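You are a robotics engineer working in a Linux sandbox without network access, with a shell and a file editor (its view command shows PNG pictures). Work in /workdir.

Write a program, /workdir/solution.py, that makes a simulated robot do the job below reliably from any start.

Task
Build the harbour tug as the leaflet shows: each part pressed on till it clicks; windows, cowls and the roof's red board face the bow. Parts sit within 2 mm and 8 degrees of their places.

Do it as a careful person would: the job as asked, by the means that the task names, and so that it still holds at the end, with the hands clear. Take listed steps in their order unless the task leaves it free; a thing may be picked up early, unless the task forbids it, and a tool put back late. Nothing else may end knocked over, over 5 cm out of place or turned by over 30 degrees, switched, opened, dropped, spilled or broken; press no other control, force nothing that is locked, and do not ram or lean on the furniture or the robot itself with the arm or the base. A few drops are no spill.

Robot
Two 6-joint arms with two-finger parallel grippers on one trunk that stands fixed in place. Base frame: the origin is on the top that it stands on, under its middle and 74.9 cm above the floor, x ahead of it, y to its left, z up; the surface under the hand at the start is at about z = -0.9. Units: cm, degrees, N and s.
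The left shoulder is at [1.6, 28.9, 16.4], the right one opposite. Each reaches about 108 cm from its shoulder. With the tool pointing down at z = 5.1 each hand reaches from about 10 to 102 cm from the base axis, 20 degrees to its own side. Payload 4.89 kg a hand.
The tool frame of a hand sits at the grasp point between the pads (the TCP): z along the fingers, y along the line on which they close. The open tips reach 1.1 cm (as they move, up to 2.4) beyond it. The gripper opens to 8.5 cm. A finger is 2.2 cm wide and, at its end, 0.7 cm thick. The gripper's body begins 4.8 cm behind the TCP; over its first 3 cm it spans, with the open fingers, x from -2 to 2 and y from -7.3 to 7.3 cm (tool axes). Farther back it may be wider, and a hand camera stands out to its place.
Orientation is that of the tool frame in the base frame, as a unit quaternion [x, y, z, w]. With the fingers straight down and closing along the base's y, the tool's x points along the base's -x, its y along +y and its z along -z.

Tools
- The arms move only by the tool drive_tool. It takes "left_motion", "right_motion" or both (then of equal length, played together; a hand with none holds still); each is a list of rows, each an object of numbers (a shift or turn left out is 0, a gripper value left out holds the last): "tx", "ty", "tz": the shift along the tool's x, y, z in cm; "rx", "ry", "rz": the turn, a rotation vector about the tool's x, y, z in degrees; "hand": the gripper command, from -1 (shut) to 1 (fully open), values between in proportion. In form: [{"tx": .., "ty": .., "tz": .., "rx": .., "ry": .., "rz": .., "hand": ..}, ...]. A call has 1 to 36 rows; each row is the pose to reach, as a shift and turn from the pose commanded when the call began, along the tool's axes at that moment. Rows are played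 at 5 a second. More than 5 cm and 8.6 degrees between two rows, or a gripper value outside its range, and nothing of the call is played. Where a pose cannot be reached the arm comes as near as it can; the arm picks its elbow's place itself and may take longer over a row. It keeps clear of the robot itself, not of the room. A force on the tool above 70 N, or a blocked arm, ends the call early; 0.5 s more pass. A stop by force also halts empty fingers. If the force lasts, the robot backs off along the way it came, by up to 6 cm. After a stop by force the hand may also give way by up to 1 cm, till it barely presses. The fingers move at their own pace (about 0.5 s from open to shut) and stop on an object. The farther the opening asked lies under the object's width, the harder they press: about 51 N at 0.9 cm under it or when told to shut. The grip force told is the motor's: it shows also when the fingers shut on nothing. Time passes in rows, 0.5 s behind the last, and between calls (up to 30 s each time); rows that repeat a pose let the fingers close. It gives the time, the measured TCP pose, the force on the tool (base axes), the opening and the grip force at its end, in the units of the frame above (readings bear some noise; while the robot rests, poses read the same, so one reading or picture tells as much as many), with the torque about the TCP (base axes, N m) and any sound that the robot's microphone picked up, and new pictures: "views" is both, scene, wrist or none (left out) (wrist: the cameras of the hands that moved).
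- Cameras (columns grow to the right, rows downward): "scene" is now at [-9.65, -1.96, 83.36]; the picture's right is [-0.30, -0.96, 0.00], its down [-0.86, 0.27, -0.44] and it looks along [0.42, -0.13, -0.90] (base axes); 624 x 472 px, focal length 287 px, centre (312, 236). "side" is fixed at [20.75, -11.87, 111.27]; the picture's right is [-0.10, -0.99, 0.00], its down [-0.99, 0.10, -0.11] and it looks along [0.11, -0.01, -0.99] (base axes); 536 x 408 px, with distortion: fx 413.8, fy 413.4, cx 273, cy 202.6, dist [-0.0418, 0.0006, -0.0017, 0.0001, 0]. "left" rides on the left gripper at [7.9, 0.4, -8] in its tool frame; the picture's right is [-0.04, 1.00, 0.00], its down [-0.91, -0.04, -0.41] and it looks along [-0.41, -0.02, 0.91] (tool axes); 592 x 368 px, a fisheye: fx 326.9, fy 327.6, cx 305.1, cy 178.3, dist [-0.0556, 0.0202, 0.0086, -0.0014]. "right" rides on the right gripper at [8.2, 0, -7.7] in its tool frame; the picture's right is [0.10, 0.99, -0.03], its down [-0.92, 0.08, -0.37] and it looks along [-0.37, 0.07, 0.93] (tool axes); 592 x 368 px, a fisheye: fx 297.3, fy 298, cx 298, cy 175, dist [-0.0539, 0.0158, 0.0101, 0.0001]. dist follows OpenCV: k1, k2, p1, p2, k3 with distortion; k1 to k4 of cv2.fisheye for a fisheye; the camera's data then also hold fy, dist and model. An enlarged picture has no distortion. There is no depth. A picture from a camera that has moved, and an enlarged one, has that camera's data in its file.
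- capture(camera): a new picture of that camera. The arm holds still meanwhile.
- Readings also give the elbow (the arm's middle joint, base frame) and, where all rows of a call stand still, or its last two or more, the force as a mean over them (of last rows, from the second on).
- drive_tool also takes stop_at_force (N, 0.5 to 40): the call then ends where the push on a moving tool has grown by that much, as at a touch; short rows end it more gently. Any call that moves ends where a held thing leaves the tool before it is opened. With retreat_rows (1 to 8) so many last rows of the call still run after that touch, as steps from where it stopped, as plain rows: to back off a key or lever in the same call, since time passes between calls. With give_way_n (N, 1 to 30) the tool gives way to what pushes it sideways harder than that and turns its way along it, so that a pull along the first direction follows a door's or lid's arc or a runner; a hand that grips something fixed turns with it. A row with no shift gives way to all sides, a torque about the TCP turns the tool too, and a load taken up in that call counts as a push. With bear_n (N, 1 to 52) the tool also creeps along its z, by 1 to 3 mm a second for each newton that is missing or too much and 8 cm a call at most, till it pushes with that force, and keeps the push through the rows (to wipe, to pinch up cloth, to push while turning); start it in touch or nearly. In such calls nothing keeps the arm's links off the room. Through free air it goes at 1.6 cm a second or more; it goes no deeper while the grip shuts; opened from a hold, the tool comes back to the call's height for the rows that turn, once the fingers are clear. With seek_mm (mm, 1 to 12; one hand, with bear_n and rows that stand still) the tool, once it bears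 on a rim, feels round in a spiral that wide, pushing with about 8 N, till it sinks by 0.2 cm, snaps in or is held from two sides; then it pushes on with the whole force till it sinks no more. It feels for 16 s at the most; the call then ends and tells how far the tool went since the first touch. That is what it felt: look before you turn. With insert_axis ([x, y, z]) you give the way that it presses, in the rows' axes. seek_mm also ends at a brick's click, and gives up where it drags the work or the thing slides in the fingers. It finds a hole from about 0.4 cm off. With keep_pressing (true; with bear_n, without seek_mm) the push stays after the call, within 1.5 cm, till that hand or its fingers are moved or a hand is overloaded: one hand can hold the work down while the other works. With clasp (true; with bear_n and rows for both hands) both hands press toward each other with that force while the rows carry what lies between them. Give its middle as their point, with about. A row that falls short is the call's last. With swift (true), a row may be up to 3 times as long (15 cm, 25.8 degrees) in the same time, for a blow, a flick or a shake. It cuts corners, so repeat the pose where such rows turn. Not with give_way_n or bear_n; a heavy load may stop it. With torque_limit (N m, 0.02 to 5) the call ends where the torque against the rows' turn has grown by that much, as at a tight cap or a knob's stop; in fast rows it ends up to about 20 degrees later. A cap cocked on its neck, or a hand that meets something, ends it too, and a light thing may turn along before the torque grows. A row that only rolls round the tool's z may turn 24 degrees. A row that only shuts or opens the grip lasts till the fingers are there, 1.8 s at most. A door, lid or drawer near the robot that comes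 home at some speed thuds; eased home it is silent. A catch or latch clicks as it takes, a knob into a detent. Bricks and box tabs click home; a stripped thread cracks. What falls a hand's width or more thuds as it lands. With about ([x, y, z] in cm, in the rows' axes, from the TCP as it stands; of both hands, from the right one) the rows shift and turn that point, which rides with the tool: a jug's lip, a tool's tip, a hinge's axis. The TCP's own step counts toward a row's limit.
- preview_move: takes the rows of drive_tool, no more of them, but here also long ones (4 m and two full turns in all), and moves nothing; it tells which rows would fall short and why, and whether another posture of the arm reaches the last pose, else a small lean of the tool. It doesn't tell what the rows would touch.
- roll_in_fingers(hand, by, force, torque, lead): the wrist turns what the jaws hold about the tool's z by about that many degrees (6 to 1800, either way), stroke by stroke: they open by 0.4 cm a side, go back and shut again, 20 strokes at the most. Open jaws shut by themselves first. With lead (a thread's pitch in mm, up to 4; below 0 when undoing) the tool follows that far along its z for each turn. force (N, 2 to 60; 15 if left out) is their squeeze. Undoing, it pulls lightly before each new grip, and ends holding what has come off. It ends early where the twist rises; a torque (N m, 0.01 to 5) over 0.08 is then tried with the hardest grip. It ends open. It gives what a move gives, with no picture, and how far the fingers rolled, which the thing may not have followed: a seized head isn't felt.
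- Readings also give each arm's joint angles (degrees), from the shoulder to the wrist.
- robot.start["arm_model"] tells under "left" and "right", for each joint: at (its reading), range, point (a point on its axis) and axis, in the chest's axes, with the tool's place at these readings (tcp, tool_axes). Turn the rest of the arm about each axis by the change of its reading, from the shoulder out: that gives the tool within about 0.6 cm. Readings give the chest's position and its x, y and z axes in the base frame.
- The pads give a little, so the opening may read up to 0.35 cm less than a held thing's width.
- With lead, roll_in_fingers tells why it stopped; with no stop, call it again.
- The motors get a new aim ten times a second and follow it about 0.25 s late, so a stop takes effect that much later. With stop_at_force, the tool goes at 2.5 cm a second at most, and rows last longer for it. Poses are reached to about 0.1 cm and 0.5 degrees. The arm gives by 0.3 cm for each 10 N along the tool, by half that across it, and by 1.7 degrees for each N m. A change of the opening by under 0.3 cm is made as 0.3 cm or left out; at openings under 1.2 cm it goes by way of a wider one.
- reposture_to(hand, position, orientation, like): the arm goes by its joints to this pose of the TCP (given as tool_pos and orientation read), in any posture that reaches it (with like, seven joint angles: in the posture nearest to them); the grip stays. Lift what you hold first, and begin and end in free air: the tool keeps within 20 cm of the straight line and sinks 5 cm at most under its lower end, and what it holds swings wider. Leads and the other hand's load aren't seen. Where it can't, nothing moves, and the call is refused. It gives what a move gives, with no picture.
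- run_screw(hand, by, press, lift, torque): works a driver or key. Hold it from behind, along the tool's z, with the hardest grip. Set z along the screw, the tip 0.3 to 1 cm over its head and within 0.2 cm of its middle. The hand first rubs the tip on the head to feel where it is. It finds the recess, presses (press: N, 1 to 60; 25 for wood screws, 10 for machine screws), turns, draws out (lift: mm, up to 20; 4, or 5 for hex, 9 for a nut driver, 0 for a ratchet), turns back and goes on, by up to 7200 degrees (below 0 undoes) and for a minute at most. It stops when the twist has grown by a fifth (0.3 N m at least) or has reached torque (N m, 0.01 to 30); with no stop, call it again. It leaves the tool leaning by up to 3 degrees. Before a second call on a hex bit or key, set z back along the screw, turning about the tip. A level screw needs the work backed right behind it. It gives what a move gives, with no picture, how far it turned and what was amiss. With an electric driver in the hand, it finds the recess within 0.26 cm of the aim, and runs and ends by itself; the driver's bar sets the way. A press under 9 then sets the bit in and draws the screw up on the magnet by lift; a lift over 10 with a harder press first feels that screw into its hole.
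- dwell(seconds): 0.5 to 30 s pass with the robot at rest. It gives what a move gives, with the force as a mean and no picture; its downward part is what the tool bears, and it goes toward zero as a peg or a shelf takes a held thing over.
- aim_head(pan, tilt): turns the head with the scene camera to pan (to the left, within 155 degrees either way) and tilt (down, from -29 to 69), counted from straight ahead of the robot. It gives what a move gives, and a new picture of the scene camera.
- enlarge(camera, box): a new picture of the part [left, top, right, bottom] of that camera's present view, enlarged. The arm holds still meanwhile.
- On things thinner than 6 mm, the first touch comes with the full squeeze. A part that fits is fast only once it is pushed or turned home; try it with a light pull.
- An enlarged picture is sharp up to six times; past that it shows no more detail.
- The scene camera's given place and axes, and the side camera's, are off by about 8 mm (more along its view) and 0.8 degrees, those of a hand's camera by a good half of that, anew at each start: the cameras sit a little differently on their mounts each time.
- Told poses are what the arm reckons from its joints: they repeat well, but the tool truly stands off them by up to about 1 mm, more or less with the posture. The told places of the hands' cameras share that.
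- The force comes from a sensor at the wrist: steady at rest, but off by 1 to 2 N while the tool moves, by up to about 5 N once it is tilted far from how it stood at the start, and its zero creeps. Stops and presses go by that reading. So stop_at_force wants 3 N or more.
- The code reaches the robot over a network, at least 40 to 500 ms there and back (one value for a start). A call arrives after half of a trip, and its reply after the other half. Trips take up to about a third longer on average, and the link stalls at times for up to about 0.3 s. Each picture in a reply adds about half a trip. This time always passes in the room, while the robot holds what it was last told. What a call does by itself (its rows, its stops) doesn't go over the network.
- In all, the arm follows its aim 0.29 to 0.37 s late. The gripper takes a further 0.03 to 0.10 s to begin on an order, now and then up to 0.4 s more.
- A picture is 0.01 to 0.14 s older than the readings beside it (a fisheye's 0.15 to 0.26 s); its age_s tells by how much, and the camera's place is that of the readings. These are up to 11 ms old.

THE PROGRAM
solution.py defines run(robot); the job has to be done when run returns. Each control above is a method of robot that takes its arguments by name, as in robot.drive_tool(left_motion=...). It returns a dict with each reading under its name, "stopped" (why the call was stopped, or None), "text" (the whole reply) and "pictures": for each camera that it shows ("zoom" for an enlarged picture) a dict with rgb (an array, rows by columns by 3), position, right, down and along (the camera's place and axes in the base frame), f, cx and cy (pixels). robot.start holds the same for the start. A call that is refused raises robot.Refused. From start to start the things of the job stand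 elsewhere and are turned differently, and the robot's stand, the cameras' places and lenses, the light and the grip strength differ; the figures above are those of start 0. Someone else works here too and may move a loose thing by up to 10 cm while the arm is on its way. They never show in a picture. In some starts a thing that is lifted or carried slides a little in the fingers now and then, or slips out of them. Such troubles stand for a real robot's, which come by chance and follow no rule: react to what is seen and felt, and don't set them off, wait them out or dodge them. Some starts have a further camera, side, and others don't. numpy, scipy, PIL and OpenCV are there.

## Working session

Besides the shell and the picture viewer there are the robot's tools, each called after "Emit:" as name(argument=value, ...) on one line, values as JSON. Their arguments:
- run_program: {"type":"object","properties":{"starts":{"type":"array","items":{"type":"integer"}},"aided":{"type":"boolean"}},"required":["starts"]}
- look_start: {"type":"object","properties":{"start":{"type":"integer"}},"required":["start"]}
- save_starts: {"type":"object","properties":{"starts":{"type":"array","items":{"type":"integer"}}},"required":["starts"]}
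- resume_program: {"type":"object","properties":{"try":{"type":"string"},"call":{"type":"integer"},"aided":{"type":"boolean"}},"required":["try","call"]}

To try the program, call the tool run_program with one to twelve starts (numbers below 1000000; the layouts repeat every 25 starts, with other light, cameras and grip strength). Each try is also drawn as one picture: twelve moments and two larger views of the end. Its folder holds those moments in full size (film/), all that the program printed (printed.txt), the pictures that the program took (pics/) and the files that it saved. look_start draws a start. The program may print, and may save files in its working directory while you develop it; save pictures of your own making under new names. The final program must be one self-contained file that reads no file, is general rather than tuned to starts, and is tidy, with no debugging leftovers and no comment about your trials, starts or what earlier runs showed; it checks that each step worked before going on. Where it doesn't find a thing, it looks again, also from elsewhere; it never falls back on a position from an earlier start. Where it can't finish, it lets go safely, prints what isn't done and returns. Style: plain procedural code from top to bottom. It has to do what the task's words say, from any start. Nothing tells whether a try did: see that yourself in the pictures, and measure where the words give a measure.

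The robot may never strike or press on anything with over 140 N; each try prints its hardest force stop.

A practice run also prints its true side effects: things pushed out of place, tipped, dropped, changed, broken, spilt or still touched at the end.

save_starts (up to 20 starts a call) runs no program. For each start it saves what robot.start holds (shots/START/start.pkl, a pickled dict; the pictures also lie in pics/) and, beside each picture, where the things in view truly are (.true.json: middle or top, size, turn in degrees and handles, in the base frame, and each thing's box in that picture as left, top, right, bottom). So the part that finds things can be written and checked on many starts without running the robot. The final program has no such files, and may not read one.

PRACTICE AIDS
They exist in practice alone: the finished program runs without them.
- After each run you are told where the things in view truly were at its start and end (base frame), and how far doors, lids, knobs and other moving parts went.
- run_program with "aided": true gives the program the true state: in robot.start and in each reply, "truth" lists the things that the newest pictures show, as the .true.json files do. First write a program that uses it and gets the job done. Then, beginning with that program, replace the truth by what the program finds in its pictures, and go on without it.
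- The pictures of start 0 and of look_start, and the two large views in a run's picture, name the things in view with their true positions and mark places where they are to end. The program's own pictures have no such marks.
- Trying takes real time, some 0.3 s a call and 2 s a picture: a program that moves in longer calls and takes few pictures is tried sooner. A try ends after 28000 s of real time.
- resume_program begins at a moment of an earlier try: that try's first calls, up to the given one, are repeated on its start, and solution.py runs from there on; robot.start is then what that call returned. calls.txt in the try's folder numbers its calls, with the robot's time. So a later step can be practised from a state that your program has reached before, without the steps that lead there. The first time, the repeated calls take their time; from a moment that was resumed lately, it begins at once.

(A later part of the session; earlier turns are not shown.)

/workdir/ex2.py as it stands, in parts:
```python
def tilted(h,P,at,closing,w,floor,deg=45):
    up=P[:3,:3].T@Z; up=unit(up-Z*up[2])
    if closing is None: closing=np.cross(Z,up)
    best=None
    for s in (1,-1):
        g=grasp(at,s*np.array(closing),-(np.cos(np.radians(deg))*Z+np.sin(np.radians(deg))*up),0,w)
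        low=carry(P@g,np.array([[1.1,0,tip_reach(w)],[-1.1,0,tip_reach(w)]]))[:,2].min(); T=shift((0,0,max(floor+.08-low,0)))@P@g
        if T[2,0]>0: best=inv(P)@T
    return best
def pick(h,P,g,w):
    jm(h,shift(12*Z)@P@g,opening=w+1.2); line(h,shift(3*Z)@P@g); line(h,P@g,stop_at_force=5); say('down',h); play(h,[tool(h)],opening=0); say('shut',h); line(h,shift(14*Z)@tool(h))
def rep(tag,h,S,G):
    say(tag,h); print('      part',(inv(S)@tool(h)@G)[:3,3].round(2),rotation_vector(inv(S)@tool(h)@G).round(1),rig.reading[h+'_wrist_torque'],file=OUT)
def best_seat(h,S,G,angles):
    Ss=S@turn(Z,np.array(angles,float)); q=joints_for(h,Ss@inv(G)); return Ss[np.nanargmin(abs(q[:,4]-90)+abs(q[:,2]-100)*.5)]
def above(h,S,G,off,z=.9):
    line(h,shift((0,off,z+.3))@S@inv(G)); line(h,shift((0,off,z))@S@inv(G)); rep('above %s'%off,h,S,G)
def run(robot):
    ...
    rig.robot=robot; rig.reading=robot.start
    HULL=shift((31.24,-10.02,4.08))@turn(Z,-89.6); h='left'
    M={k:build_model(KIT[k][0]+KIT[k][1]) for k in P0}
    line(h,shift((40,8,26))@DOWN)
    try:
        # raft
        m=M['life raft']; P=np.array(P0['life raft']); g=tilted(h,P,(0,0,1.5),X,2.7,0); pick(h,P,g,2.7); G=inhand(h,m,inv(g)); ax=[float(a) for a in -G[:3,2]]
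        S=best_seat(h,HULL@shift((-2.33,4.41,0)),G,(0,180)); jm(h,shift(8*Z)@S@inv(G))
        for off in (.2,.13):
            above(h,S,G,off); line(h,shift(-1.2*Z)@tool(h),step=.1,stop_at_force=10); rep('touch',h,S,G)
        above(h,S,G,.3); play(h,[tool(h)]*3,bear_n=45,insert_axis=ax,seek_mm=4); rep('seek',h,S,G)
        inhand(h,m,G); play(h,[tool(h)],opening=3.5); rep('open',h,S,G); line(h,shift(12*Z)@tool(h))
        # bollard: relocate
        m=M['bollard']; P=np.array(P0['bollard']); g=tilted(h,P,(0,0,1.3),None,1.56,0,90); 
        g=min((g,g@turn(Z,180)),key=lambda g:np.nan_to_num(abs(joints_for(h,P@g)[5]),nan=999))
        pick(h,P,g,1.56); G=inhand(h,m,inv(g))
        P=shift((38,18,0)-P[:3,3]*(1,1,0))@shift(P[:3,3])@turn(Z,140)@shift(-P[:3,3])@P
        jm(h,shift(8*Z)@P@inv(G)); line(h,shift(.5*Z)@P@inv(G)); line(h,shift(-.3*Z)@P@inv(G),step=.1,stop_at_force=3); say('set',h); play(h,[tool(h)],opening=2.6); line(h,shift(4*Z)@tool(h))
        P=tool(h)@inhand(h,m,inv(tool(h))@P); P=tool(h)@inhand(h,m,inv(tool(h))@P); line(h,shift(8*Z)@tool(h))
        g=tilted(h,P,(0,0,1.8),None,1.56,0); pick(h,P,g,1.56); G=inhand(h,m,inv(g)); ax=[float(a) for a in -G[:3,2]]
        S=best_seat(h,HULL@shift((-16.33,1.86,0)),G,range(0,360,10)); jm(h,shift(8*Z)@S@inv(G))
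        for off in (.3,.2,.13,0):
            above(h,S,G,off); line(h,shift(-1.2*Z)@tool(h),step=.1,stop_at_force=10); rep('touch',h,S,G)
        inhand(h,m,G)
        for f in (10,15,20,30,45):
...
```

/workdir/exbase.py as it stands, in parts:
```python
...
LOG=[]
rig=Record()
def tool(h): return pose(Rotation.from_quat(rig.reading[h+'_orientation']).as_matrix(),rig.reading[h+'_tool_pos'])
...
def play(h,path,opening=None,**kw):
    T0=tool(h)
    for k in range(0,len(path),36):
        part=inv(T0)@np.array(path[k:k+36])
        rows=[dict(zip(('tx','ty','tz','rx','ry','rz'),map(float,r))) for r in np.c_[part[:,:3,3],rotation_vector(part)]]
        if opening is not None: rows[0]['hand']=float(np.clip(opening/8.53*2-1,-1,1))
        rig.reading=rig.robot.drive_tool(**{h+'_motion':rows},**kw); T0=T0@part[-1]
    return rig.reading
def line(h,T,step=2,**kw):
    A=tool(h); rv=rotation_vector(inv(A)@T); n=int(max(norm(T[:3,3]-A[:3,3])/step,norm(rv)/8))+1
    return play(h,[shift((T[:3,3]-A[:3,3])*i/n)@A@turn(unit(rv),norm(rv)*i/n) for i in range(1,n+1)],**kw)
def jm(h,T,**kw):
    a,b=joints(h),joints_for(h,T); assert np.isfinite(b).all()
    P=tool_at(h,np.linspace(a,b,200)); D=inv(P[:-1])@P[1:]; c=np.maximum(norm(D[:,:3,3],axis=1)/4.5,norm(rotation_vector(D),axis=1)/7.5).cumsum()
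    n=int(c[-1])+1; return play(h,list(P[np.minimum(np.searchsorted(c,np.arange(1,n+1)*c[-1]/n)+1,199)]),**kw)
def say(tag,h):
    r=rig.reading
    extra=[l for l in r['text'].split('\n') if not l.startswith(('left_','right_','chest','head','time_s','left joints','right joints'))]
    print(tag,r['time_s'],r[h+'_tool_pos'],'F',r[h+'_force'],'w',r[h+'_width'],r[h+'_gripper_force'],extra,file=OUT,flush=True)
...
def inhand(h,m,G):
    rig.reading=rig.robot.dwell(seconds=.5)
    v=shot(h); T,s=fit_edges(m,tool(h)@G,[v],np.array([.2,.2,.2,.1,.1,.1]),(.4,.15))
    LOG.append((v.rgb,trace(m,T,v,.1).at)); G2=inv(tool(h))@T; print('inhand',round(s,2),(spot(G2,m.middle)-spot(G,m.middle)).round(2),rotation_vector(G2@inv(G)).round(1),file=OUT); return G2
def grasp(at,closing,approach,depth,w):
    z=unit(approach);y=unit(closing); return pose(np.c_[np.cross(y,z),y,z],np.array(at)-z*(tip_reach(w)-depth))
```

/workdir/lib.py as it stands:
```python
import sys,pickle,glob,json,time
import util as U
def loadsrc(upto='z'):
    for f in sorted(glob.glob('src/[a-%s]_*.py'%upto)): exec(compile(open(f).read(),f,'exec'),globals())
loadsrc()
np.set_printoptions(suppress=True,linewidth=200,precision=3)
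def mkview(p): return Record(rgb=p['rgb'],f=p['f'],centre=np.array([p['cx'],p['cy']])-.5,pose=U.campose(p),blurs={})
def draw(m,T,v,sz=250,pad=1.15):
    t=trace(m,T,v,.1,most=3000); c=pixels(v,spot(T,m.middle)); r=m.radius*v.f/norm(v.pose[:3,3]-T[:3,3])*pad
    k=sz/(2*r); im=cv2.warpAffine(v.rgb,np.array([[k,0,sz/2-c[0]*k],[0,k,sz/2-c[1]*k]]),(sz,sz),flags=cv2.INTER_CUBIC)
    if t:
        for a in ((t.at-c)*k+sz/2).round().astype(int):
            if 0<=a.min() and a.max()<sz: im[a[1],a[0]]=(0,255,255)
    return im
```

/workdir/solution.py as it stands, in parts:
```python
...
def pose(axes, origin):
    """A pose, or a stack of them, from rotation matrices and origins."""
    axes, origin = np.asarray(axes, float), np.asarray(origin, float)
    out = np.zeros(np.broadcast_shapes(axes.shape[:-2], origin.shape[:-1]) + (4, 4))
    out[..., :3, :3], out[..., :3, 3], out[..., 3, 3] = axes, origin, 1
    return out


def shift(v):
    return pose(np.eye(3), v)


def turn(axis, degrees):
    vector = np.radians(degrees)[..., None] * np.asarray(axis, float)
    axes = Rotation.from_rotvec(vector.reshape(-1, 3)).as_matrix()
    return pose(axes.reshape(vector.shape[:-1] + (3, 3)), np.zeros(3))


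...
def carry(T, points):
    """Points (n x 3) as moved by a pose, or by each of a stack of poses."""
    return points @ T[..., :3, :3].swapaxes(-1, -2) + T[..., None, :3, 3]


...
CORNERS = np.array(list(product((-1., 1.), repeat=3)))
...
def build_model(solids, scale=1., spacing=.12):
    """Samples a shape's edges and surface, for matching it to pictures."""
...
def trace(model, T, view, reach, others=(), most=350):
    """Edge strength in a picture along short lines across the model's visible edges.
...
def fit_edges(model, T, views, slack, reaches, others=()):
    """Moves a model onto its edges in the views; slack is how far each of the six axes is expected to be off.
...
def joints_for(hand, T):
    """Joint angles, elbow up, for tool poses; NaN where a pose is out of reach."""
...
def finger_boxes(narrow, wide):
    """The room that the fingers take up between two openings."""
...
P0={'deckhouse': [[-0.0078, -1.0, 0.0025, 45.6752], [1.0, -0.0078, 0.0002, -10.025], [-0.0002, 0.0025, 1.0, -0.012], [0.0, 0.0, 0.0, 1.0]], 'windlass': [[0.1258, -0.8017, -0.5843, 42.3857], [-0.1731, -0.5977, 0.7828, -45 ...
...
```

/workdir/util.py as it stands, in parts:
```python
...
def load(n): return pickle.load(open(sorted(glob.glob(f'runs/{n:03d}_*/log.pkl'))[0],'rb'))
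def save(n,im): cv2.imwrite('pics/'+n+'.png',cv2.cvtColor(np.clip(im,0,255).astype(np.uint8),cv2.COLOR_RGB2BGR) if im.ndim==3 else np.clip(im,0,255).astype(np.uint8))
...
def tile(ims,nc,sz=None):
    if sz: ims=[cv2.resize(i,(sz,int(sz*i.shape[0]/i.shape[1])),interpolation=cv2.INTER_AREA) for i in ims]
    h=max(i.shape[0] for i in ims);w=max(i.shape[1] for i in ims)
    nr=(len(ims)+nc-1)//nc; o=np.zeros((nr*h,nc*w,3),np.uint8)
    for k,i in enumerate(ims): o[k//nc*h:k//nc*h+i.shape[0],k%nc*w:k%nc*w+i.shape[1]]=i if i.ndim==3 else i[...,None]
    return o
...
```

```bash
cd /workdir && python - <<'EOF'
s=open('ex2.py').read()
s=s.replace("turn(Z,140)","turn(Z,-100)")
s=s.replace("for off in (.2,.13):\n","for off in (.13,.08,0):\n")
open('ex2.py','w').write(s)
s=open('exbase.py').read()
s=s.replace("T,s=fit_edges(m,tool(h)@G,[v],np.array([.2,.2,.2,.1,.1,.1]),(.4,.15))","w=rig.reading[h+'_width']; F=build_model([('x',carry(b,CORNERS)) for b in finger_boxes(w,w)],spacing=1); O=[(F,tool(h))]; T,s=fit_edges(m,tool(h)@G,[v],np.array([.1,.1,.1,.05,.05,.05]),(.4,.15),O)").replace("trace(m,T,v,.1)","trace(m,T,v,.1,O)")
open('exbase.py','w').write(s)
EOF
cat src/[a-f]_*.py exbase.py p0.txt ex2.py > solution.py
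cat > showlog.py <<'EOF'
from lib import *
L=pickle.load(open(sys.argv[1]+'/log.pkl','rb')); ims=[]
for rgb,at in L:
    im=rgb.copy()
    for a in at.round().astype(int): cv2.circle(im,tuple(map(int,a)),1,(0,255,255),-1)
    ims.append(im)
U.save('a',U.tile(ims,5,260))
EOF
```

```text
(no output)
```

Emit:
run_program(starts=[0])

```text
start 0: the program crashed; ended at 75 s after 32 calls; force stops 0; side effects: none; picture: runs/010_start0/film.png
truly, at the start (base frame, cm): deckhouse middle [45.8, -10.0, 1.6], turned 90.0 degrees; towing winch middle [44.0, 1.2, 1.5], turned -19.0 degrees; engine hatch middle [44.8, -21.5, 0.9], turned -90.0 degrees; lifeboat middle [16.0, 23.3, 0.2], turned -96.0 degrees; anchor windlass middle [41.8, -44.5, 0.9], turned 127.0 degrees; wheelhouse middle [18.6, -52.6, 0.7], turned 163.0 degrees; wheelhouse roof middle [48.1, -38.4, 0.8], turned 2.0 degrees; signal mast middle [55.9, 19.3, -0.4], turned 80.0 degrees; roof beacon middle [30.5, -48.5, 0.7], turned -158.0 degrees; smokestack middle [43.8, 30.2, 1.4], turned -85.0 degrees; smokestack crown middle [31.6, 28.2, 0.6], turned 159.0 degrees; bollard middle [20.8, 32.7, -0.2], turned -64.0 degrees; bollard middle [27.5, 20.8, 0.7], turned -72.0 degrees; bollard middle [49.8, -33.4, 0.7], turned -179.0 degrees; life raft middle [33.8, 19.6, 0.7], turned 85.0 degrees; life raft middle [25.1, -48.7, 0.7], turned 45.0 degrees
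truly, at the end (base frame, cm): deckhouse middle [45.7, -10.0, 1.6], turned 90.0 degrees; towing winch middle [44.0, 1.2, 1.5], turned -19.0 degrees; engine hatch middle [44.8, -21.5, 0.9], turned -90.0 degrees; lifeboat middle [16.0, 23.3, 0.2], turned -96.0 degrees; anchor windlass middle [41.8, -44.5, 0.9], turned 127.0 degrees; wheelhouse middle [18.6, -52.6, 0.7], turned 163.0 degrees; wheelhouse roof middle [48.1, -38.4, 0.8], turned 2.0 degrees; signal mast middle [55.9, 19.3, -0.4], turned 80.0 degrees; roof beacon middle [30.3, -48.5, 0.7], turned 174.0 degrees; smokestack middle [43.7, 30.0, 1.4], turned -117.0 degrees; smokestack crown middle [31.6, 28.2, 0.6], turned 159.0 degrees; bollard middle [20.8, 32.7, -0.2], turned -64.0 degrees; bollard middle [27.6, 20.6, 0.7], turned -71.0 degrees; bollard middle [49.8, -33.4, 0.7], turned -179.0 degrees; life raft middle [35.7, -7.7, 5.3], turned -90.0 degrees; life raft middle [25.1, -48.7, 0.7], turned 45.0 degrees
Traceback (most recent call last):
  File "solution.py", line 588, in run
    pick(h,P,g,1.56); G=inhand(h,m,inv(g))
                        ~~~~~~^^^^^^^^^^^^
  File "solution.py", line 549, in inhand
    LOG.append((v.rgb,trace(m,T,v,.1,O).at)); G2=inv(tool(h))@T; print('inhand',round(s,2),(spot(G2,m.middle)-spot(G,m.middle)).round(2),rotation_vector(G2@inv(G)).round(1),file=OUT); return G2
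                      ^^^^^^^^^^^^^^^^^^^^
AttributeError: 'NoneType' object has no attribute 'at'
```

```bash
cd /workdir && sed 's/the force on the tool changed by as much as was asked; the commanded pose now lies on the row.s line, as far along as the tool got/FORCE/' runs/010_start0/out.txt | cut -c1-400; rm pics/a.png; python showlog.py runs/010_start0
```

```text
down 10.6 [35.81, 19.44, 2.54] F [1.3, 1.8, 0.7] w 3.85 0.1 []
shut 12.2 [35.82, 19.44, 2.56] F [1.2, 2.2, 1.0] w 2.75 51.0 []
inhand 0.85 [-0.07 -0.01  0.07] [ 0.2 -5.7 -0.4]
above 0.13 26.1 [37.45, -7.56, 8.34] F [1.2, 1.7, 0.1] w 2.75 51.4 []
      part [-0.1   0.01  0.88] [ 0.   0.1 -0.2] [-0.28, 0.22, 0.15]
touch 28.7 [37.44, -7.59, 8.12] F [1.0, 1.6, 0.9] w 2.75 50.9 ["stopped in row 8 (left hand): FORCE"]
      part [-0.06 -0.03  0.67] [-0.4  0.  -0.1] [-0.3, 0.16, 0.12]
above 0.08 31.4 [37.48, -7.56, 8.4] F [1.2, 1.5, -0.2] w 2.75 51.1 []
      part [-0.08  0.04  0.93] [ 0.1 -0.1 -0.1] [-0.28, 0.24, 0.13]
touch 34.2 [37.5, -7.57, 8.12] F [1.0, 1.5, 0.3] w 2.75 50.3 ["stopped in row 8 (left hand): FORCE"]
      part [-0.07  0.04  0.67] [-0.3 -0.1 -0.1] [-0.28, 0.2, 0.12]
above 0 36.8 [37.46, -7.67, 8.34] F [0.9, 1.6, -0.1] w 2.75 50.8 []
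      part [0.04 0.02 0.87] [ 0.1 -0.2  0.2] [-0.3, 0.21, 0.12]
touch 39.5 [37.47, -7.65, 8.12] F [1.1, 1.5, 1.0] w 2.75 51.0 ["stopped in row 8 (left hand): FORCE"]
      part [0.02 0.02 0.66] [-0.1 -0.1  0.2] [-0.28, 0.2, 0.13]
above 0.3 42.1 [37.46, -7.32, 8.38] F [1.3, 1.6, 0.1] w 2.75 51.0 []
      part [-0.33  0.    0.93] [-0.2 -0.2 -0.3] [-0.29, 0.24, 0.1]
seek 51.6 [37.56, -7.65, 6.89] F [1.2, 1.4, 2.6] w 2.75 50.4 ['the left tool went since the first touch: [0.09, -0.31, -1.22]', 'heard: snap', 'stopped in row 3 (left hand): it sank and bears again, or is held from two sides; the commanded pose is now the measured one']
      part [-0.04 -0.38 -0.25] [-8.9  0.7 -0. ] [-0.33, 0.23, 0.11]
inhand 0.5 [0.16 0.01 0.02] [-1.1 11.2 -0. ]
open 55.4 [37.55, -7.64, 6.88] F [1.0, 1.7, 0.5] w 3.52 0.0 []
      part [-0.04 -0.39 -0.26] [-8.9  0.6 -0.1] [-0.27, 0.2, 0.17]
down 68.8 [27.47, 20.81, 3.23] F [0.2, 0.3, 0.2] w 2.73 0.0 []
shut 70.3 [27.6, 20.65, 3.81] F [-1.0, -3.3, 16.6] w 0.0 38.4 []
```

View /workdir/pics/a.png

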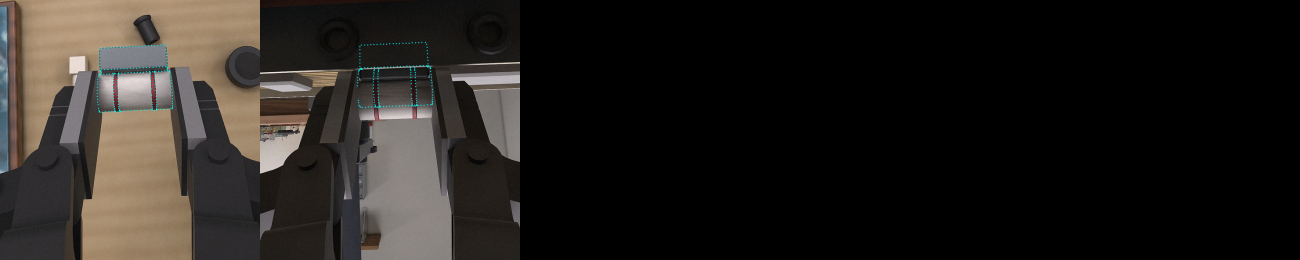

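```bash
cd /workdir && python - <<'EOF'
s=open('exbase.py').read()
s=s.replace("LOG.append((v.rgb,trace(m,T,v,.1,O).at))","t=trace(m,T,v,.1,O); LOG.append((v.rgb,t.at if t else np.zeros((0,2))))")
open('exbase.py','w').write(s)
s=open('ex2.py').read()
s=s.replace("max(floor+.08-low,0)","floor+.08-low")
a=s.index("        # raft"); 
s=s[:a]+'''        # raft
        m=M['life raft']; P=np.array(P0['life raft']); g=tilted(h,P,(0,0,1.0),X,2.7,0); pick(h,P,g,2.7); G=inv(g); inhand(h,m,G); ax=[float(a) for a in -G[:3,2]]
        S=best_seat(h,HULL@shift((-2.33,4.41,0)),G,(0,180)); jm(h,shift(8*Z)@S@inv(G))
        above(h,S,G,0); play(h,[tool(h)]*3,bear_n=10,insert_axis=ax,seek_mm=4); rep('seek',h,S,G)
        push(h,S,G)
        inhand(h,m,G); play(h,[tool(h)],opening=3.5); rep('open',h,S,G); line(h,shift(12*Z)@tool(h))
        # bollard: relocate
        m=M['bollard']; P=np.array(P0['bollard']); g=tilted(h,P,(0,0,1.3),None,1.56,0,90); 
        g=min((g,g@turn(Z,180)),key=lambda g:np.nan_to_num(abs(joints_for(h,P@g)[5]),nan=999))
        pick(h,P,g,1.56); G=inhand(h,m,inv(g))
        P=shift((38,18,0)-P[:3,3]*(1,1,0))@shift(P[:3,3])@turn(Z,-100)@shift(-P[:3,3])@P
        jm(h,shift(8*Z)@P@inv(G)); line(h,shift(.5*Z)@P@inv(G)); line(h,shift(-.3*Z)@P@inv(G),step=.1,stop_at_force=3); say('set',h); play(h,[tool(h)],opening=2.6); line(h,shift(4*Z)@tool(h))
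        inhand(h,m,inv(tool(h))@P); line(h,shift(8*Z)@tool(h))
        g=tilted(h,P,(0,0,1.8),None,1.56,0); pick(h,P,g,1.56); G=inv(g); inhand(h,m,G); ax=[float(a) for a in -G[:3,2]]
        S=best_seat(h,HULL@shift((-16.33,1.86,0)),G,range(0,360,10)); jm(h,shift(8*Z)@S@inv(G))
        above(h,S,G,0); play(h,[tool(h)]*3,bear_n=10,insert_axis=ax,seek_mm=4); rep('seek',h,S,G)
        inhand(h,m,G); push(h,S,G)
        inhand(h,m,G); play(h,[tool(h)],opening=2.5); rep('open',h,S,G); line(h,shift(12*Z)@tool(h))
        # deckhouse
        m=M['deckhouse']; P=np.array(P0['deckhouse']); S=HULL@shift((2.08,0,0)); g=grasp((0,0,.6),Y,-Z,0,5.46)
        pick(h,P,g,5.46); G=inv(g); inhand(h,m,G); jm(h,shift(12*Z)@S@inv(G))
        above(h,S,G,0); play(h,[tool(h)]*3,bear_n=10,seek_mm=4); rep('seek',h,S,G); push(h,S,G)
        inhand(h,m,G); play(h,[tool(h)],opening=6.2); rep('open',h,S,G); line(h,shift(12*Z)@tool(h))
        # cowl
        D=S; m=M['cowl']; P=np.array(P0['cowl']); g=tilted(h,P,(0,0,1.0),Y,1.3,0,55); pick(h,P,g,1.45); G=inv(g); inhand(h,m,G); ax=[float(a) for a in -G[:3,2]]
        S=D@shift((-5.69,1.76,2.69)); jm(h,shift(8*Z)@S@inv(G))
        above(h,S,G,0); play(h,[tool(h)]*3,bear_n=10,insert_axis=ax,seek_mm=4); rep('seek',h,S,G); push(h,S,G)
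        inhand(h,m,G); play(h,[tool(h)],opening=2.3); rep('open',h,S,G); line(h,shift(12*Z)@tool(h))
        # stack
        m=M['smokestack']; P=shift((-.1,-.2,0))@np.array(P0['smokestack']); g=tilted(h,P,(0,0,1.6),None,2.92,0); pick(h,P,g,3.3); G=inv(g); inhand(h,m,G); ax=[float(a) for a in -G[:3,2]]
        S=best_seat(h,D@shift((-1.18,0,2.69)),G,range(0,360,10)); jm(h,shift(8*Z)@S@inv(G))
        above(h,S,G,.25); play(h,[tool(h)]*3,bear_n=10,insert_axis=ax,seek_mm=4); rep('seek',h,S,G); push(h,S,G)
        inhand(h,m,G); play(h,[tool(h)],opening=3.8); rep('open',h,S,G); line(h,shift(12*Z)@tool(h))
    finally:
        pickle.dump(LOG,open('log.pkl','wb'))
def push(h,S,G):
    A=tool(h)@G; A=pose(S[:3,:3],A[:3,3])
    for k in range(9):
        if 'snap' in rig.reading['text'] or rig.reading[h+'_force'][2]>55: break
        A[2,3]=(tool(h)@G)[2,3]-.3
        line(h,A@inv(G),step=.1); rep('push',h,S,G)
'''
s=s.replace("4.08)","4.11)")
open('ex2.py','w').write(s)
EOF
cat src/[a-f]_*.py exbase.py p0.txt ex2.py > solution.py
```

```text
(no output)
```

Emit:
run_program(starts=[0])

```text
start 0: the program ran to its end; ended at 333 s after 129 calls; force stops 1, the hardest at 82 N; side effects: none; picture: runs/011_start0/film.png
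truly, at the start (base frame, cm): deckhouse middle [45.8, -10.0, 1.6], turned 90.0 degrees; towing winch middle [44.0, 1.2, 1.5], turned -19.0 degrees; engine hatch middle [44.8, -21.5, 0.9], turned -90.0 degrees; lifeboat middle [16.0, 23.3, 0.2], turned -96.0 degrees; anchor windlass middle [41.8, -44.5, 0.9], turned 127.0 degrees; wheelhouse middle [18.6, -52.6, 0.7], turned 163.0 degrees; wheelhouse roof middle [48.1, -38.4, 0.8], turned 2.0 degrees; signal mast middle [55.9, 19.3, -0.4], turned 80.0 degrees; roof beacon middle [30.5, -48.5, 0.7], turned -158.0 degrees; smokestack middle [43.8, 30.2, 1.4], turned -85.0 degrees; smokestack crown middle [31.6, 28.2, 0.6], turned 159.0 degrees; bollard middle [20.8, 32.7, -0.2], turned -64.0 degrees; bollard middle [27.5, 20.8, 0.7], turned -72.0 degrees; bollard middle [49.8, -33.4, 0.7], turned -179.0 degrees; life raft middle [33.8, 19.6, 0.7], turned 85.0 degrees; life raft middle [25.1, -48.7, 0.7], turned 45.0 degrees
truly, at the end (base frame, cm): deckhouse middle [30.7, -11.5, 5.8], turned -92.0 degrees; towing winch middle [43.9, 1.2, 1.5], turned -19.0 degrees; engine hatch middle [44.8, -21.5, 0.9], turned -90.0 degrees; lifeboat middle [16.0, 23.3, 0.2], turned -96.0 degrees; anchor windlass middle [41.8, -44.5, 0.9], turned 127.0 degrees; wheelhouse middle [18.6, -52.6, 0.7], turned 163.0 degrees; wheelhouse roof middle [48.1, -38.4, 0.8], turned 2.0 degrees; signal mast middle [55.9, 19.3, -0.4], turned 80.0 degrees; roof beacon middle [30.3, -48.5, 0.7], turned 174.0 degrees; smokestack middle [30.7, -10.3, 9.2], turned -175.0 degrees; smokestack crown middle [31.6, 28.2, 0.6], turned 159.0 degrees; bollard middle [20.8, 32.7, -0.2], turned -64.0 degrees; bollard middle [37.8, 18.1, 0.7], turned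 -137.0 degrees; bollard middle [49.8, -33.4, 0.7], turned -179.0 degrees; life raft middle [35.2, -7.2, 5.2], turned -92.0 degrees; life raft middle [25.1, -48.7, 0.7], turned 45.0 degrees
```

```bash
cd /workdir && sed 's/the force on the tool changed by as much as was asked; the commanded pose now lies on the row.s line, as far along as the tool got/FORCE/' runs/011_start0/out.txt | cut -c1-400; rm pics/a.png; python showlog.py runs/011_start0
```

```text
down 10.5 [35.33, 19.4, 2.49] F [1.2, 1.7, 0.6] w 3.85 0.0 []
shut 12.1 [35.33, 19.41, 2.52] F [1.3, 2.1, 1.2] w 2.75 50.8 []
inhand 0.81 [0.01 0.03 0.05] [-0.5 -4.8  0.1]
above 0 26.1 [37.5, -7.67, 7.76] F [1.4, 1.6, 0.3] w 2.75 51.4 []
      part [ 0.02 -0.06  0.96] [-0.  -0.1 -0.2] [-0.26, 0.26, 0.13]
seek 32.1 [37.45, -7.52, 7.01] F [1.4, 4.4, 1.9] w 2.75 50.6 ['the left tool went since the first touch: [-0.02, 0.19, 0.02]', 'stopped in row 3 (left hand): it sank and bears again, or is held from two sides; the commanded pose is now the measured one']
      part [-0.11 -0.13  0.22] [-0.4 -1.  -1. ] [-0.22, 0.28, 0.13]
push 33.9 [37.45, -7.55, 6.98] F [-0.3, 6.3, 9.9] w 2.75 50.2 []
      part [-0.1  -0.12  0.18] [-0.2  0.  -0.1] [-0.21, 0.49, 0.01]
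push 35.5 [37.45, -7.54, 6.97] F [1.2, 5.8, 15.4] w 2.75 51.2 []
      part [-0.1  -0.12  0.17] [-0.3 -0.   0.1] [-0.2, 0.58, 0.04]
push 37.2 [37.47, -7.51, 6.93] F [-1.2, 6.1, 23.4] w 2.75 50.6 []
      part [-0.13 -0.1   0.13] [-0.3 -0.   0.1] [-0.13, 0.7, 0.07]
push 38.9 [37.45, -7.52, 6.91] F [-1.9, 7.5, 34.3] w 2.75 51.0 []
      part [-0.13 -0.11  0.11] [-0.   0.1  0. ] [0.0, 0.82, 0.14]
push 40.7 [37.44, -7.52, 6.91] F [-4.0, 8.9, 43.4] w 2.75 50.8 []
      part [-0.13 -0.12  0.1 ] [0.1 0.1 0. ] [0.02, 0.75, 0.1]
push 42.6 [37.45, -7.53, 6.91] F [-6.3, 9.9, 52.2] w 2.75 50.3 []
      part [-0.12 -0.11  0.11] [-0.   0.2  0. ] [0.02, 0.74, 0.11]
push 44.3 [37.46, -7.53, 6.9] F [-7.8, 10.9, 61.3] w 2.75 51.0 []
      part [-0.12 -0.11  0.1 ] [-0.2  0.2  0. ] [0.07, 0.83, 0.08]
inhand 0.68 [0.07 0.   0.02] [-0.2  1.2 -0.1]
open 49.0 [37.46, -7.54, 6.9] F [0.9, 1.8, 0.0] w 3.52 0.0 ['heard: snap']
      part [-0.11 -0.11  0.1 ] [-0.2  0.2  0. ] [-0.29, 0.24, 0.18]
down 62.2 [27.45, 20.86, 2.55] F [0.1, 0.4, 0.0] w 2.73 0.0 []
shut 63.7 [27.45, 20.86, 2.55] F [0.1, 0.5, 0.3] w 1.55 50.3 []
inhand 0.82 [0.   0.01 0.07] [0.5 0.4 0.7]
set 77.5 [37.86, 19.1, 2.55] F [0.3, 0.3, 0.9] w 1.55 50.3 ["stopped in row 9 (left hand): FORCE"]
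inhand 0.82 [-0.07  0.02  0.08] [0.2 0.1 0.2]
down 95.7 [37.55, 21.44, 2.6] F [-0.8, 0.4, 1.2] w 2.6 0.1 []
shut 97.1 [37.53, 21.44, 2.55] F [-0.9, 0.7, 0.9] w 0.0 41.0 []
inhand 0.12 [-0.05 -0.21 -0.04] [ 1.2  0.2 -0.8]
above 0 115.0 [34.66, 6.05, 8.55] F [1.4, 1.9, 0.4] w 0.0 41.8 []
      part [ 0.03 -0.02  0.9 ] [0.2 0.3 0.2] [-0.33, 0.23, 0.21]
seek 134.7 [34.59, 6.02, 6.56] F [9.7, -7.4, 8.0] w 0.0 40.6 ['the left tool went since the first touch: [-0.1, 0.0, 0.02]']
      part [ 0.07  0.02 -1.1 ] [ 0.4  0.5 -0. ] [-0.38, 0.18, 0.25]
inhand 0.19 [ 0.   -0.06 -0.02] [ 0.4 -0.1 -0.1]
push 138.8 [34.61, 6.02, 6.53] F [7.9, -7.8, 20.2] w 0.0 41.0 []
      part [ 0.1 -0.  -1.1] [ 0.2 -0.2 -0.3] [-0.37, 0.36, 0.27]
push 140.5 [34.61, 6.01, 6.53] F [6.5, -6.9, 30.7] w 0.0 40.7 []
      part [ 0.1  -0.01 -1.11] [-0.2 -0.2 -0.1] [-0.45, 0.47, 0.2]
push 142.2 [34.61, 6.01, 6.53] F [5.7, -2.8, 41.2] w 0.0 41.2 []
      part [ 0.11 -0.   -1.1 ] [-0.2 -0.4 -0. ] [-0.41, 0.59, 0.11]
push 144.0 [34.62, 6.02, 6.53] F [2.4, -1.3, 48.9] w 0.0 40.6 []
      part [ 0.11 -0.01 -1.09] [-0.  -0.5 -0. ] [-0.39, 0.74, 0.1]
push 145.7 [34.61, 6.02, 6.53] F [0.7, -1.2, 58.8] w 0.0 41.0 []
      part [ 0.1  -0.01 -1.1 ] [-0.1 -0.3 -0. ] [-0.27, 0.86, 0.08]
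inhand 0.18 [-0.01 -0.07 -0.01] [ 0.7 -0.2 -0.5]
open 150.3 [34.53, 5.96, 6.62] F [-2.0, -1.2, 4.0] w 2.52 0.1 []
      part [ 0.19  0.08 -1.  ] [ 0.  -0.5  0.1] [-0.29, 0.31, 0.21]
down 167.3 [45.66, -10.0, 2.57] F [0.0, 0.3, 0.6] w 6.67 0.0 []
shut 169.4 [45.65, -10.0, 2.6] F [0.1, 0.2, 0.6] w 5.47 50.1 []
inhand 0.92 [-0.05  0.   -0.01] [0.  0.3 0.2]
above 0 184.0 [31.28, -12.11, 7.62] F [-0.3, 0.4, -0.7] w 5.47 50.8 []
      part [0.02 0.03 0.88] [-0.  -0.2 -0.3] [-0.02, -0.05, 0.0]
seek 200.6 [30.68, -11.43, 6.84] F [-0.4, 6.7, 0.9] w 5.53 50.5 ['the left tool went since the first touch: [-0.66, 0.67, -0.43]', 'stopped in row 3 (left hand): it sank and bears again, or is held from two sides; the commanded pose is now the measured one']
      part [-0.68 -0.57  0.1 ] [ 0.   0.2 -3.3] [0.2, 0.05, -0.08]
push 202.6 [30.66, -11.46, 6.84] F [-1.7, 5.2, 5.4] w 5.47 50.7 []
      part [-0.64 -0.59  0.1 ] [ 0.   0.  -2.3] [0.21, 0.04, -1.38]
push 204.4 [30.66, -11.5, 6.82] F [-3.5, 4.6, 12.2] w 5.53 50.9 []
      part [-0.59 -0.58  0.08] [ 0.2 -0.3 -1.4] [0.19, -0.12, -2.23]
push 206.4 [30.66, -11.53, 6.79] F [-5.2, 3.9, 19.3] w 5.55 50.4 []
      part [-0.57 -0.58  0.05] [ 0.2 -0.1 -0.7] [0.16, 0.07, -2.47]
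push 208.4 [30.67, -11.5, 6.74] F [-7.7, 3.5, 25.9] w 5.6 51.1 []
      part [-0.6  -0.58  0.  ] [-0.1 -0.1  0.2] [0.1, 0.05, -2.34]
push 210.3 [30.68, -11.5, 6.73] F [-8.9, 3.8, 30.7] w 5.6 50.9 []
      part [-0.59 -0.57 -0.01] [-0.1 -0.2  0.5] [0.14, 0.1, -2.15]
push 212.2 [30.68, -11.48, 6.62] F [-7.9, 0.9, 34.5] w 5.6 50.9 ['heard: snap']
      part [-0.6  -0.57 -0.12] [-0.  -0.5  0.6] [-0.06, -0.02, -1.88]
inhand 0.9 [-0.01 -0.01 -0.11] [0.  0.4 2.8]
open 216.0 [30.83, -11.23, 5.95] F [-1.4, 0.5, 2.9] w 5.95 0.2 ['stops so far: 1, the hardest at 82 N', 'stopped in row 1 (left hand): the force on the tool passed its limit at 82 N (the readings are from after the stop); the commanded pose is now the measured one']
      part [-0.88 -0.44 -0.79] [-0.4  0.1  3.2] [-0.03, -0.15, -0.02]
down 226.5 [31.48, 14.84, 2.76] F [0.5, 1.4, 0.3] w 2.67 0.0 ['stops so far: 1, the hardest at 82 N']
shut 228.1 [31.5, 14.85, 2.78] F [-0.2, 1.4, 3.9] w 1.27 50.9 ['stops so far: 1, the hardest at 82 N']
inhand 0.81 [-0.04  0.01  0.19] [ 0.3  2.1 -0.6]
above 0 241.1 [32.93, -8.58, 10.06] F [-0.2, 0.6, 0.0] w 1.27 50.9 ['stops so far: 1, the hardest at 82 N']
      part [-0.01 -0.05  0.86] [-0.1  0.1  0. ] [-0.16, 0.04, 0.08]
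seek 248.0 [32.94, -9.04, 9.25] F [-0.5, 0.4, 1.0] w 1.27 50.5 ['the left tool went since the first touch: [0.03, -0.45, -0.63]', 'stops so far: 1, the hardest at 82 N', 'stopped in row 3 (left hand): it sank and bears again, or is held from two sides; the commanded pose is now the measured one']
      part [ 0.39 -0.05  0.1 ] [-0.3  1.5 -0.1] [-0.08, 0.04, 0.05]
push 249.7 [32.93, -9.0, 9.29] F [-0.2, 0.8, 9.7] w 1.27 50.9 ['stops so far: 1, the hardest at 82 N']
      part [ 0.4  -0.05  0.1 ] [-0.   0.3 -0.1] [0.19, 0.11, 0.1]
push 251.4 [32.94, -9.02, 9.26] F [-0.8, 1.3, 18.2] w 1.27 50.4 ['stops so far: 1, the hardest at 82 N']
      part [ 0.4  -0.04  0.08] [-0.1  0.7 -0.1] [0.45, 0.17, 0.07]
push 253.1 [32.95, -9.01, 9.26] F [1.8, 1.3, 26.1] w 1.27 51.0 ['stops so far: 1, the hardest at 82 N']
      part [ 0.42 -0.03  0.06] [-0.   0.2 -0. ] [0.67, 0.15, 0.1]
push 254.8 [32.94, -9.01, 9.26] F [0.8, -0.1, 32.2] w 1.27 50.2 ['stops so far: 1, the hardest at 82 N']
      part [ 0.42 -0.04  0.05] [-0.  -0.   0.1] [0.64, 0.18, 0.09]
push 256.7 [32.93, -9.01, 9.2] F [2.2, 1.0, 39.9] w 1.27 50.9 ['stops so far: 1, the hardest at 82 N']
      part [ 0.43 -0.04 -0.01] [ 0.2 -0.1 -0.1] [0.64, 0.08, 0.0]
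push 258.6 [32.95, -9.04, 9.09] F [1.9, 2.0, 47.2] w 1.27 51.1 ['stops so far: 1, the hardest at 82 N']
      part [ 0.45 -0.02 -0.11] [ 0.   0.  -0.2] [0.68, 0.19, -0.03]
push 260.5 [32.95, -9.04, 9.08] F [3.8, -0.4, 55.6] w 1.27 51.0 ['stops so far: 1, the hardest at 82 N']
      part [ 0.45 -0.03 -0.12] [-0.   0.1 -0.1] [0.75, 0.21, 0.03]
inhand 0.81 [-0.18  0.01 -0.08] [ 1.  -6.1  0.9]
open 265.1 [32.94, -9.04, 9.1] F [-0.2, 0.2, -0.1] w 2.27 0.0 ['stops so far: 1, the hardest at 82 N']
      part [ 0.45 -0.04 -0.1 ] [-0.   0.1 -0.1] [-0.08, 0.05, 0.07]
down 277.1 [44.66, 29.6, 2.62] F [1.2, 1.2, 0.3] w 4.47 0.0 ['stops so far: 1, the hardest at 82 N']
shut 279.2 [44.66, 29.6, 2.64] F [1.4, 1.0, 0.1] w 2.88 50.3 ['stops so far: 1, the hardest at 82 N']
inhand 0.9 [-0.02  0.02  0.09] [0.5 0.2 0.9]
above 0.25 291.1 [30.6, -9.82, 10.96] F [-1.5, 0.1, 1.2] w 2.88 50.1 ['stops so far: 1, the hardest at 82 N']
      part [-0.14  0.21  0.88] [-0.  -0.  -0.1] [0.23, -0.14, 0.14]
seek 309.1 [30.67, -9.82, 10.77] F [-3.7, 2.1, 8.0] w 2.88 50.9 ['the left tool went since the first touch: [0.07, 0.02, 0.0]', 'stops so far: 1, the hardest at 82 N']
      part [-0.1   0.25  0.69] [-0.1  0.1 -0.7] [0.22, -0.11, 0.1]
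push 311.1 [30.67, -9.84, 10.76] F [-4.6, 2.2, 14.1] w 2.88 50.6 ['stops so far: 1, the hardest at 82 N']
      part [-0.09  0.26  0.68] [-0.1  0.1  0.6] [0.24, -0.13, 0.12]
push 312.9 [30.65, -9.82, 10.76] F [-2.1, 1.5, 21.1] w 2.88 50.7 ['stops so far: 1, the hardest at 82 N']
      part [-0.08  0.26  0.69] [ 0.1 -0.5  0.1] [0.18, 0.01, 0.17]
push 314.6 [30.66, -9.82, 10.75] F [-2.4, 2.0, 27.7] w 2.88 51.1 ['stops so far: 1, the hardest at 82 N']
      part [-0.08  0.27  0.68] [ 0.1 -0.5  0.1] [0.23, -0.26, 0.14]
push 316.3 [30.68, -9.84, 10.76] F [-2.5, 2.2, 34.2] w 2.88 50.8 ['stops so far: 1, the hardest at 82 N']
      part [-0.06  0.26  0.68] [-0.  -0.2 -0.3] [0.04, -0.22, 0.14]
push 318.1 [30.7, -9.86, 10.74] F [-2.3, 3.1, 40.8] w 2.88 51.1 ['stops so far: 1, the hardest at 82 N']
      part [-0.03  0.26  0.66] [-0.2 -0.2  0. ] [0.0, -0.17, 0.03]
push 320.0 [30.71, -9.87, 10.68] F [-1.1, -0.8, 46.5] w 2.88 50.8 ['stops so far: 1, the hardest at 82 N']
      part [0.01 0.26 0.61] [-0.2 -0.8  0.1] [-0.09, -0.29, 0.08]
push 321.7 [30.73, -9.88, 10.64] F [1.8, -1.1, 50.3] w 2.88 50.6 ['stops so far: 1, the hardest at 82 N']
      part [0.03 0.27 0.57] [-0.1 -0.7  0.1] [-0.27, -0.25, 0.12]
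push 323.6 [30.8, -9.9, 10.47] F [5.4, -5.3, 53.4] w 2.88 50.4 ['stops so far: 1, the hardest at 82 N']
      part [0.06 0.31 0.39] [-0.2 -0.2  0.1] [-0.47, -0.3, 0.27]
push 325.5 [30.71, -9.92, 10.33] F [10.5, -7.2, 57.7] w 2.85 51.0 ['stops so far: 1, the hardest at 82 N']
      part [0.04 0.23 0.26] [-0.2 -0.6  0.1] [-0.54, -0.41, 0.29]
inhand 0.36 [0.21 0.06 0.  ] [ 2.5 -0.6 -0.7]
open 330.4 [30.3, -9.67, 9.2] F [-1.7, -0.7, 33.9] w 3.65 5.8 ['stops so far: 1, the hardest at 82 N']
      part [-0.55  0.08 -0.91] [-0.   1.7 -0.2] [0.0, -0.2, 0.12]
```

View /workdir/pics/a.png

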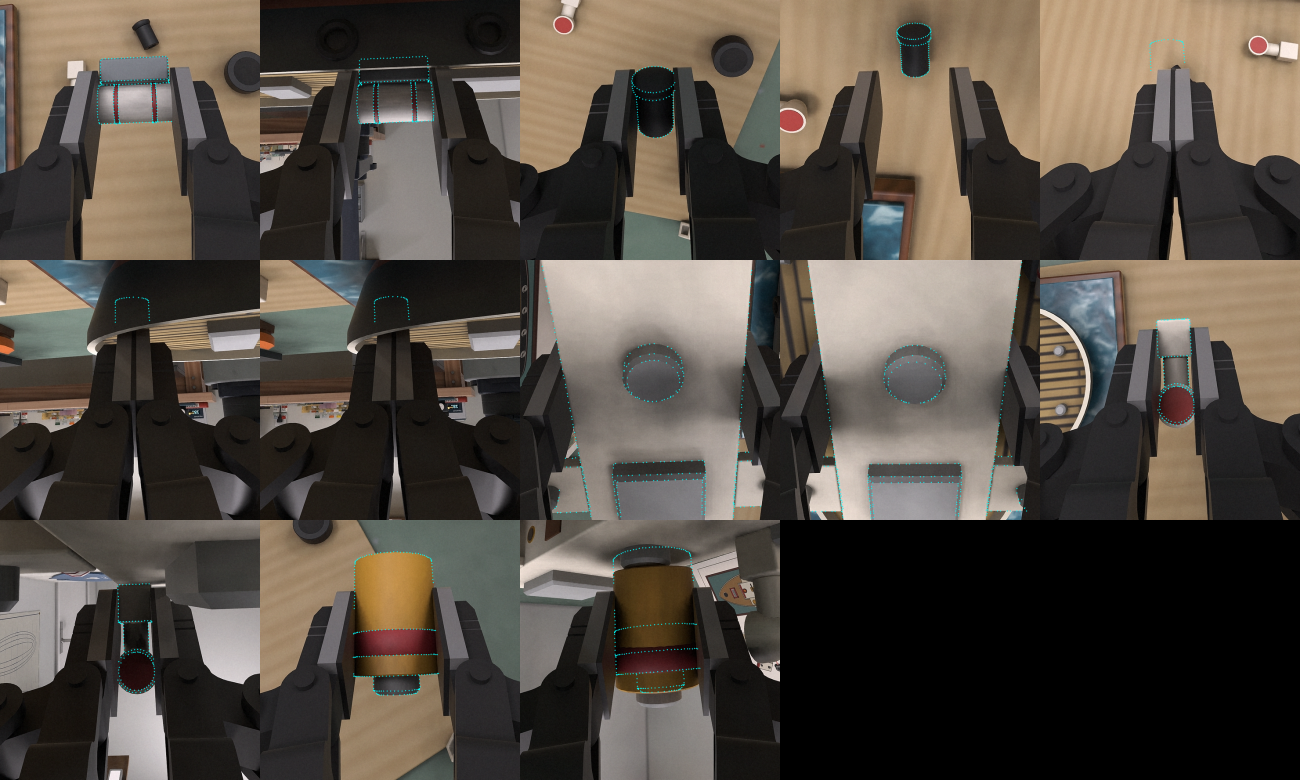

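```bash
cd /workdir && cat > t2.py <<'EOF'
from lib import *
for s in range(25):
    d=pickle.load(open(f'shots/{s}/start.pkl','rb'))
    tr={}
    for f in glob.glob(f'shots/{s}/pics/*.true.json')+glob.glob(f'shots/{s}/*.true.json'):
        j=json.load(open(f)); 
        if s==0 and not tr: print(str(j)[:400])
        for t in (j['things'] if isinstance(j,dict) else j): tr[t['name']]=t
    print(s,d['left_tool_pos'],np.round(d['left_orientation'],2),d['right_tool_pos'],np.round(d['right_orientation'],2),tr.get('deckhouse',{}).get('middle'),np.round(d['pictures']['scene']['position']),list(d['pictures']))
EOF
python t2.py; cat runs/006_start0/solution.py | tail -22
```

```text
{'time_s': 0.0, 'things': [{'name': 'deckhouse', 'centre': [45.8, -10.0, 1.6], 'size': [14.7, 9.8, 3.3], 'yaw': 90.0, 'tilt': 0, 'foot_top_z': [0.0, 3.3], 'box': [229, 137, 286, 174]}, {'name': 'towing winch', 'centre': [44.0, 1.2, 1.5], 'size': [2.7, 4.5, 3.0], 'yaw': -19.0, 'tilt': 0, 'foot_top_z': [0.0, 3.0], 'box': [208, 159, 227, 172]}, {'name': 'engine hatch', 'centre': [44.8, -21.5, 0.9], '
0 [64.19, 8.19, 27.97] [0. 1. 0. 0.] [47.66, -53.14, 26.25] [0. 1. 0. 0.] None [-10.  -2.  83.] ['scene', 'right', 'left', 'side']
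1 [52.18, 20.77, 26.47] [0. 1. 0. 0.] [52.04, -20.98, 35.68] [0. 1. 0. 0.] None [ 20. 102.  37.] ['scene', 'right', 'left', 'side']
2 [35.89, 85.81, 31.26] [0. 1. 0. 0.] [58.58, -17.28, 31.02] [0. 1. 0. 0.] None [ 30. 133.  39.] ['scene', 'right', 'left', 'side']
3 [58.86, 23.34, 34.46] [0. 1. 0. 0.] [46.77, -31.0, 36.24] [0. 1. 0. 0.] None [ 8. 91. 48.] ['scene', 'right', 'left', 'side']
4 [48.23, 28.63, 29.89] [ 0.  1.  0. -0.] [54.19, -14.44, 34.89] [0. 1. 0. 0.] None [ 42. 102.  32.] ['scene', 'right', 'left', 'side']
5 [54.3, 24.62, 26.33] [ 0.  1.  0. -0.] [54.3, -14.22, 27.58] [0. 1. 0. 0.] None [59. 92. 34.] ['scene', 'right', 'left', 'side']
6 [55.95, -3.99, 30.97] [0. 1. 0. 0.] [41.33, -37.97, 35.5] [ 0.  1. -0.  0.] None [14. 86. 54.] ['scene', 'right', 'left', 'side']
7 [54.5, 13.35, 25.63] [-0.  1.  0.  0.] [60.66, -50.38, 28.2] [0. 1. 0. 0.] None [-9. -1. 83.] ['scene', 'right', 'left', 'side']
8 [52.47, 19.99, 28.81] [-0.  1. -0. -0.] [57.97, -17.19, 30.69] [0. 1. 0. 0.] None [-9.  0. 83.] ['scene', 'right', 'left', 'side']
9 [64.23, 7.95, 25.78] [0. 1. 0. 0.] [66.41, -40.87, 30.47] [0. 1. 0. 0.] None [-10.  -2.  83.] ['scene', 'right', 'left', 'side']
10 [55.42, 28.6, 30.73] [0. 1. 0. 0.] [51.57, -22.24, 33.66] [0. 1. 0. 0.] None [18. 97. 50.] ['scene', 'right', 'left', 'side']
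11 [56.62, 37.72, 31.45] [0. 1. 0. 0.] [53.58, -16.58, 30.24] [0. 1. 0. 0.] None [ 15. 101.  48.] ['scene', 'right', 'left', 'side']
12 [54.76, 26.88, 34.76] [ 0.  1.  0. -0.] [53.36, -17.35, 34.49] [0. 1. 0. 0.] None [60. 88. 49.] ['scene', 'right', 'left', 'side']
13 [54.8, 12.18, 30.13] [0. 1. 0. 0.] [54.66, -50.36, 29.36] [-0.  1.  0.  0.] None [ 5. 91. 52.] ['scene', 'right', 'left', 'side']
14 [52.92, 18.65, 33.45] [-0.  1.  0.  0.] [63.7, -33.72, 25.98] [0. 1. 0. 0.] None [ 7. 93. 55.] ['scene', 'right', 'left', 'side']
15 [57.34, 36.22, 34.38] [0. 1. 0. 0.] [53.97, -15.55, 30.53] [ 0.  1. -0.  0.] None [-9.  1. 83.] ['scene', 'right', 'left', 'side']
16 [52.68, 19.24, 33.46] [0. 1. 0. 0.] [56.84, -19.67, 32.75] [0. 1. 0. 0.] None [14. 92. 58.] ['scene', 'right', 'left', 'side']
17 [52.71, 19.28, 32.25] [-0.  1. -0.  0.] [57.77, -26.34, 28.35] [-0.  1.  0.  0.] None [13. 90. 48.] ['scene', 'right', 'left', 'side']
18 [47.29, 4.36, 29.95] [ 0.  1. -0.  0.] [41.63, -37.6, 32.35] [ 0.  1. -0.  0.] None [ 45. 105.  34.] ['scene', 'right', 'left', 'side']
19 [61.36, 14.41, 27.33] [-0.  1. -0.  0.] [63.72, -29.55, 30.67] [0. 1. 0. 0.] None [-7. 86. 44.] ['scene', 'right', 'left', 'side']
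20 [32.09, 74.95, 32.97] [0. 1. 0. 0.] [55.95, -3.99, 34.36] [ 0.  1. -0.  0.] None [ 47. 115.  49.] ['scene', 'right', 'left', 'side']
21 [68.5, 39.36, 25.68] [0. 1. 0. 0.] [59.96, -12.63, 26.56] [-0.  1. -0.  0.] None [ -6. 129.  60.] ['scene', 'right', 'left', 'side']
22 [55.96, 4.25, 35.67] [-0.  1. -0.  0.] [46.89, -38.47, 30.2] [0. 1. 0. 0.] None [32. 89. 33.] ['scene', 'right', 'left', 'side']
23 [62.51, 31.79, 33.47] [0. 1. 0. 0.] [57.52, -21.02, 33.2] [0. 1. 0. 0.] None [ 33. 101.  37.] ['scene', 'right', 'left', 'side']
24 [53.54, 16.93, 26.66] [-0.  1.  0.  0.] [63.35, -24.2, 27.65] [-0.  1. -0.  0.] None [ 1. 80. 51.] ['scene', 'right', 'left', 'side']
    b=Bot(robot)
    M={h:inv(b.T(h))@campose(robot.start['pictures'][h]) for h in('left','right')}
    PARK={h:pose(DOWN,[42,52*SIDE[h],38]) for h in SIDE}
    for h in SIDE:
        T=b.T(h); T[2,3]=38; b.move(h,T)
        jmove(b,h,PARK[h])
    for h in SIDE:
        m=SIDE[h]
        for x,y in ((48,44),(22,44),(20,15),(48,15)):
            for el in (90,80,70,60):
                T=look_pose(M[h],[x,y*m,0],46,0,180-el,True)
                q=ik(h,T)
                if q is not None and q[2]<125: break
            print(x,y,el)
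            jmove(b,h,T)
            p=robot.start['pictures'][h]; r=p['f']*0.43
            b.zoom(h,[p['cx']-r,p['cy']-r,p['cx']+r,p['cy']+r])
        if h=='left':
            jmove(b,h,look_pose(M[h],[60,0,13],50,0,45,True))
            b.zoom(h,[p['cx']-170,p['cy']-120,p['cx']+170,p['cy']+100])
        jmove(b,h,PARK[h])
    b.save()
```

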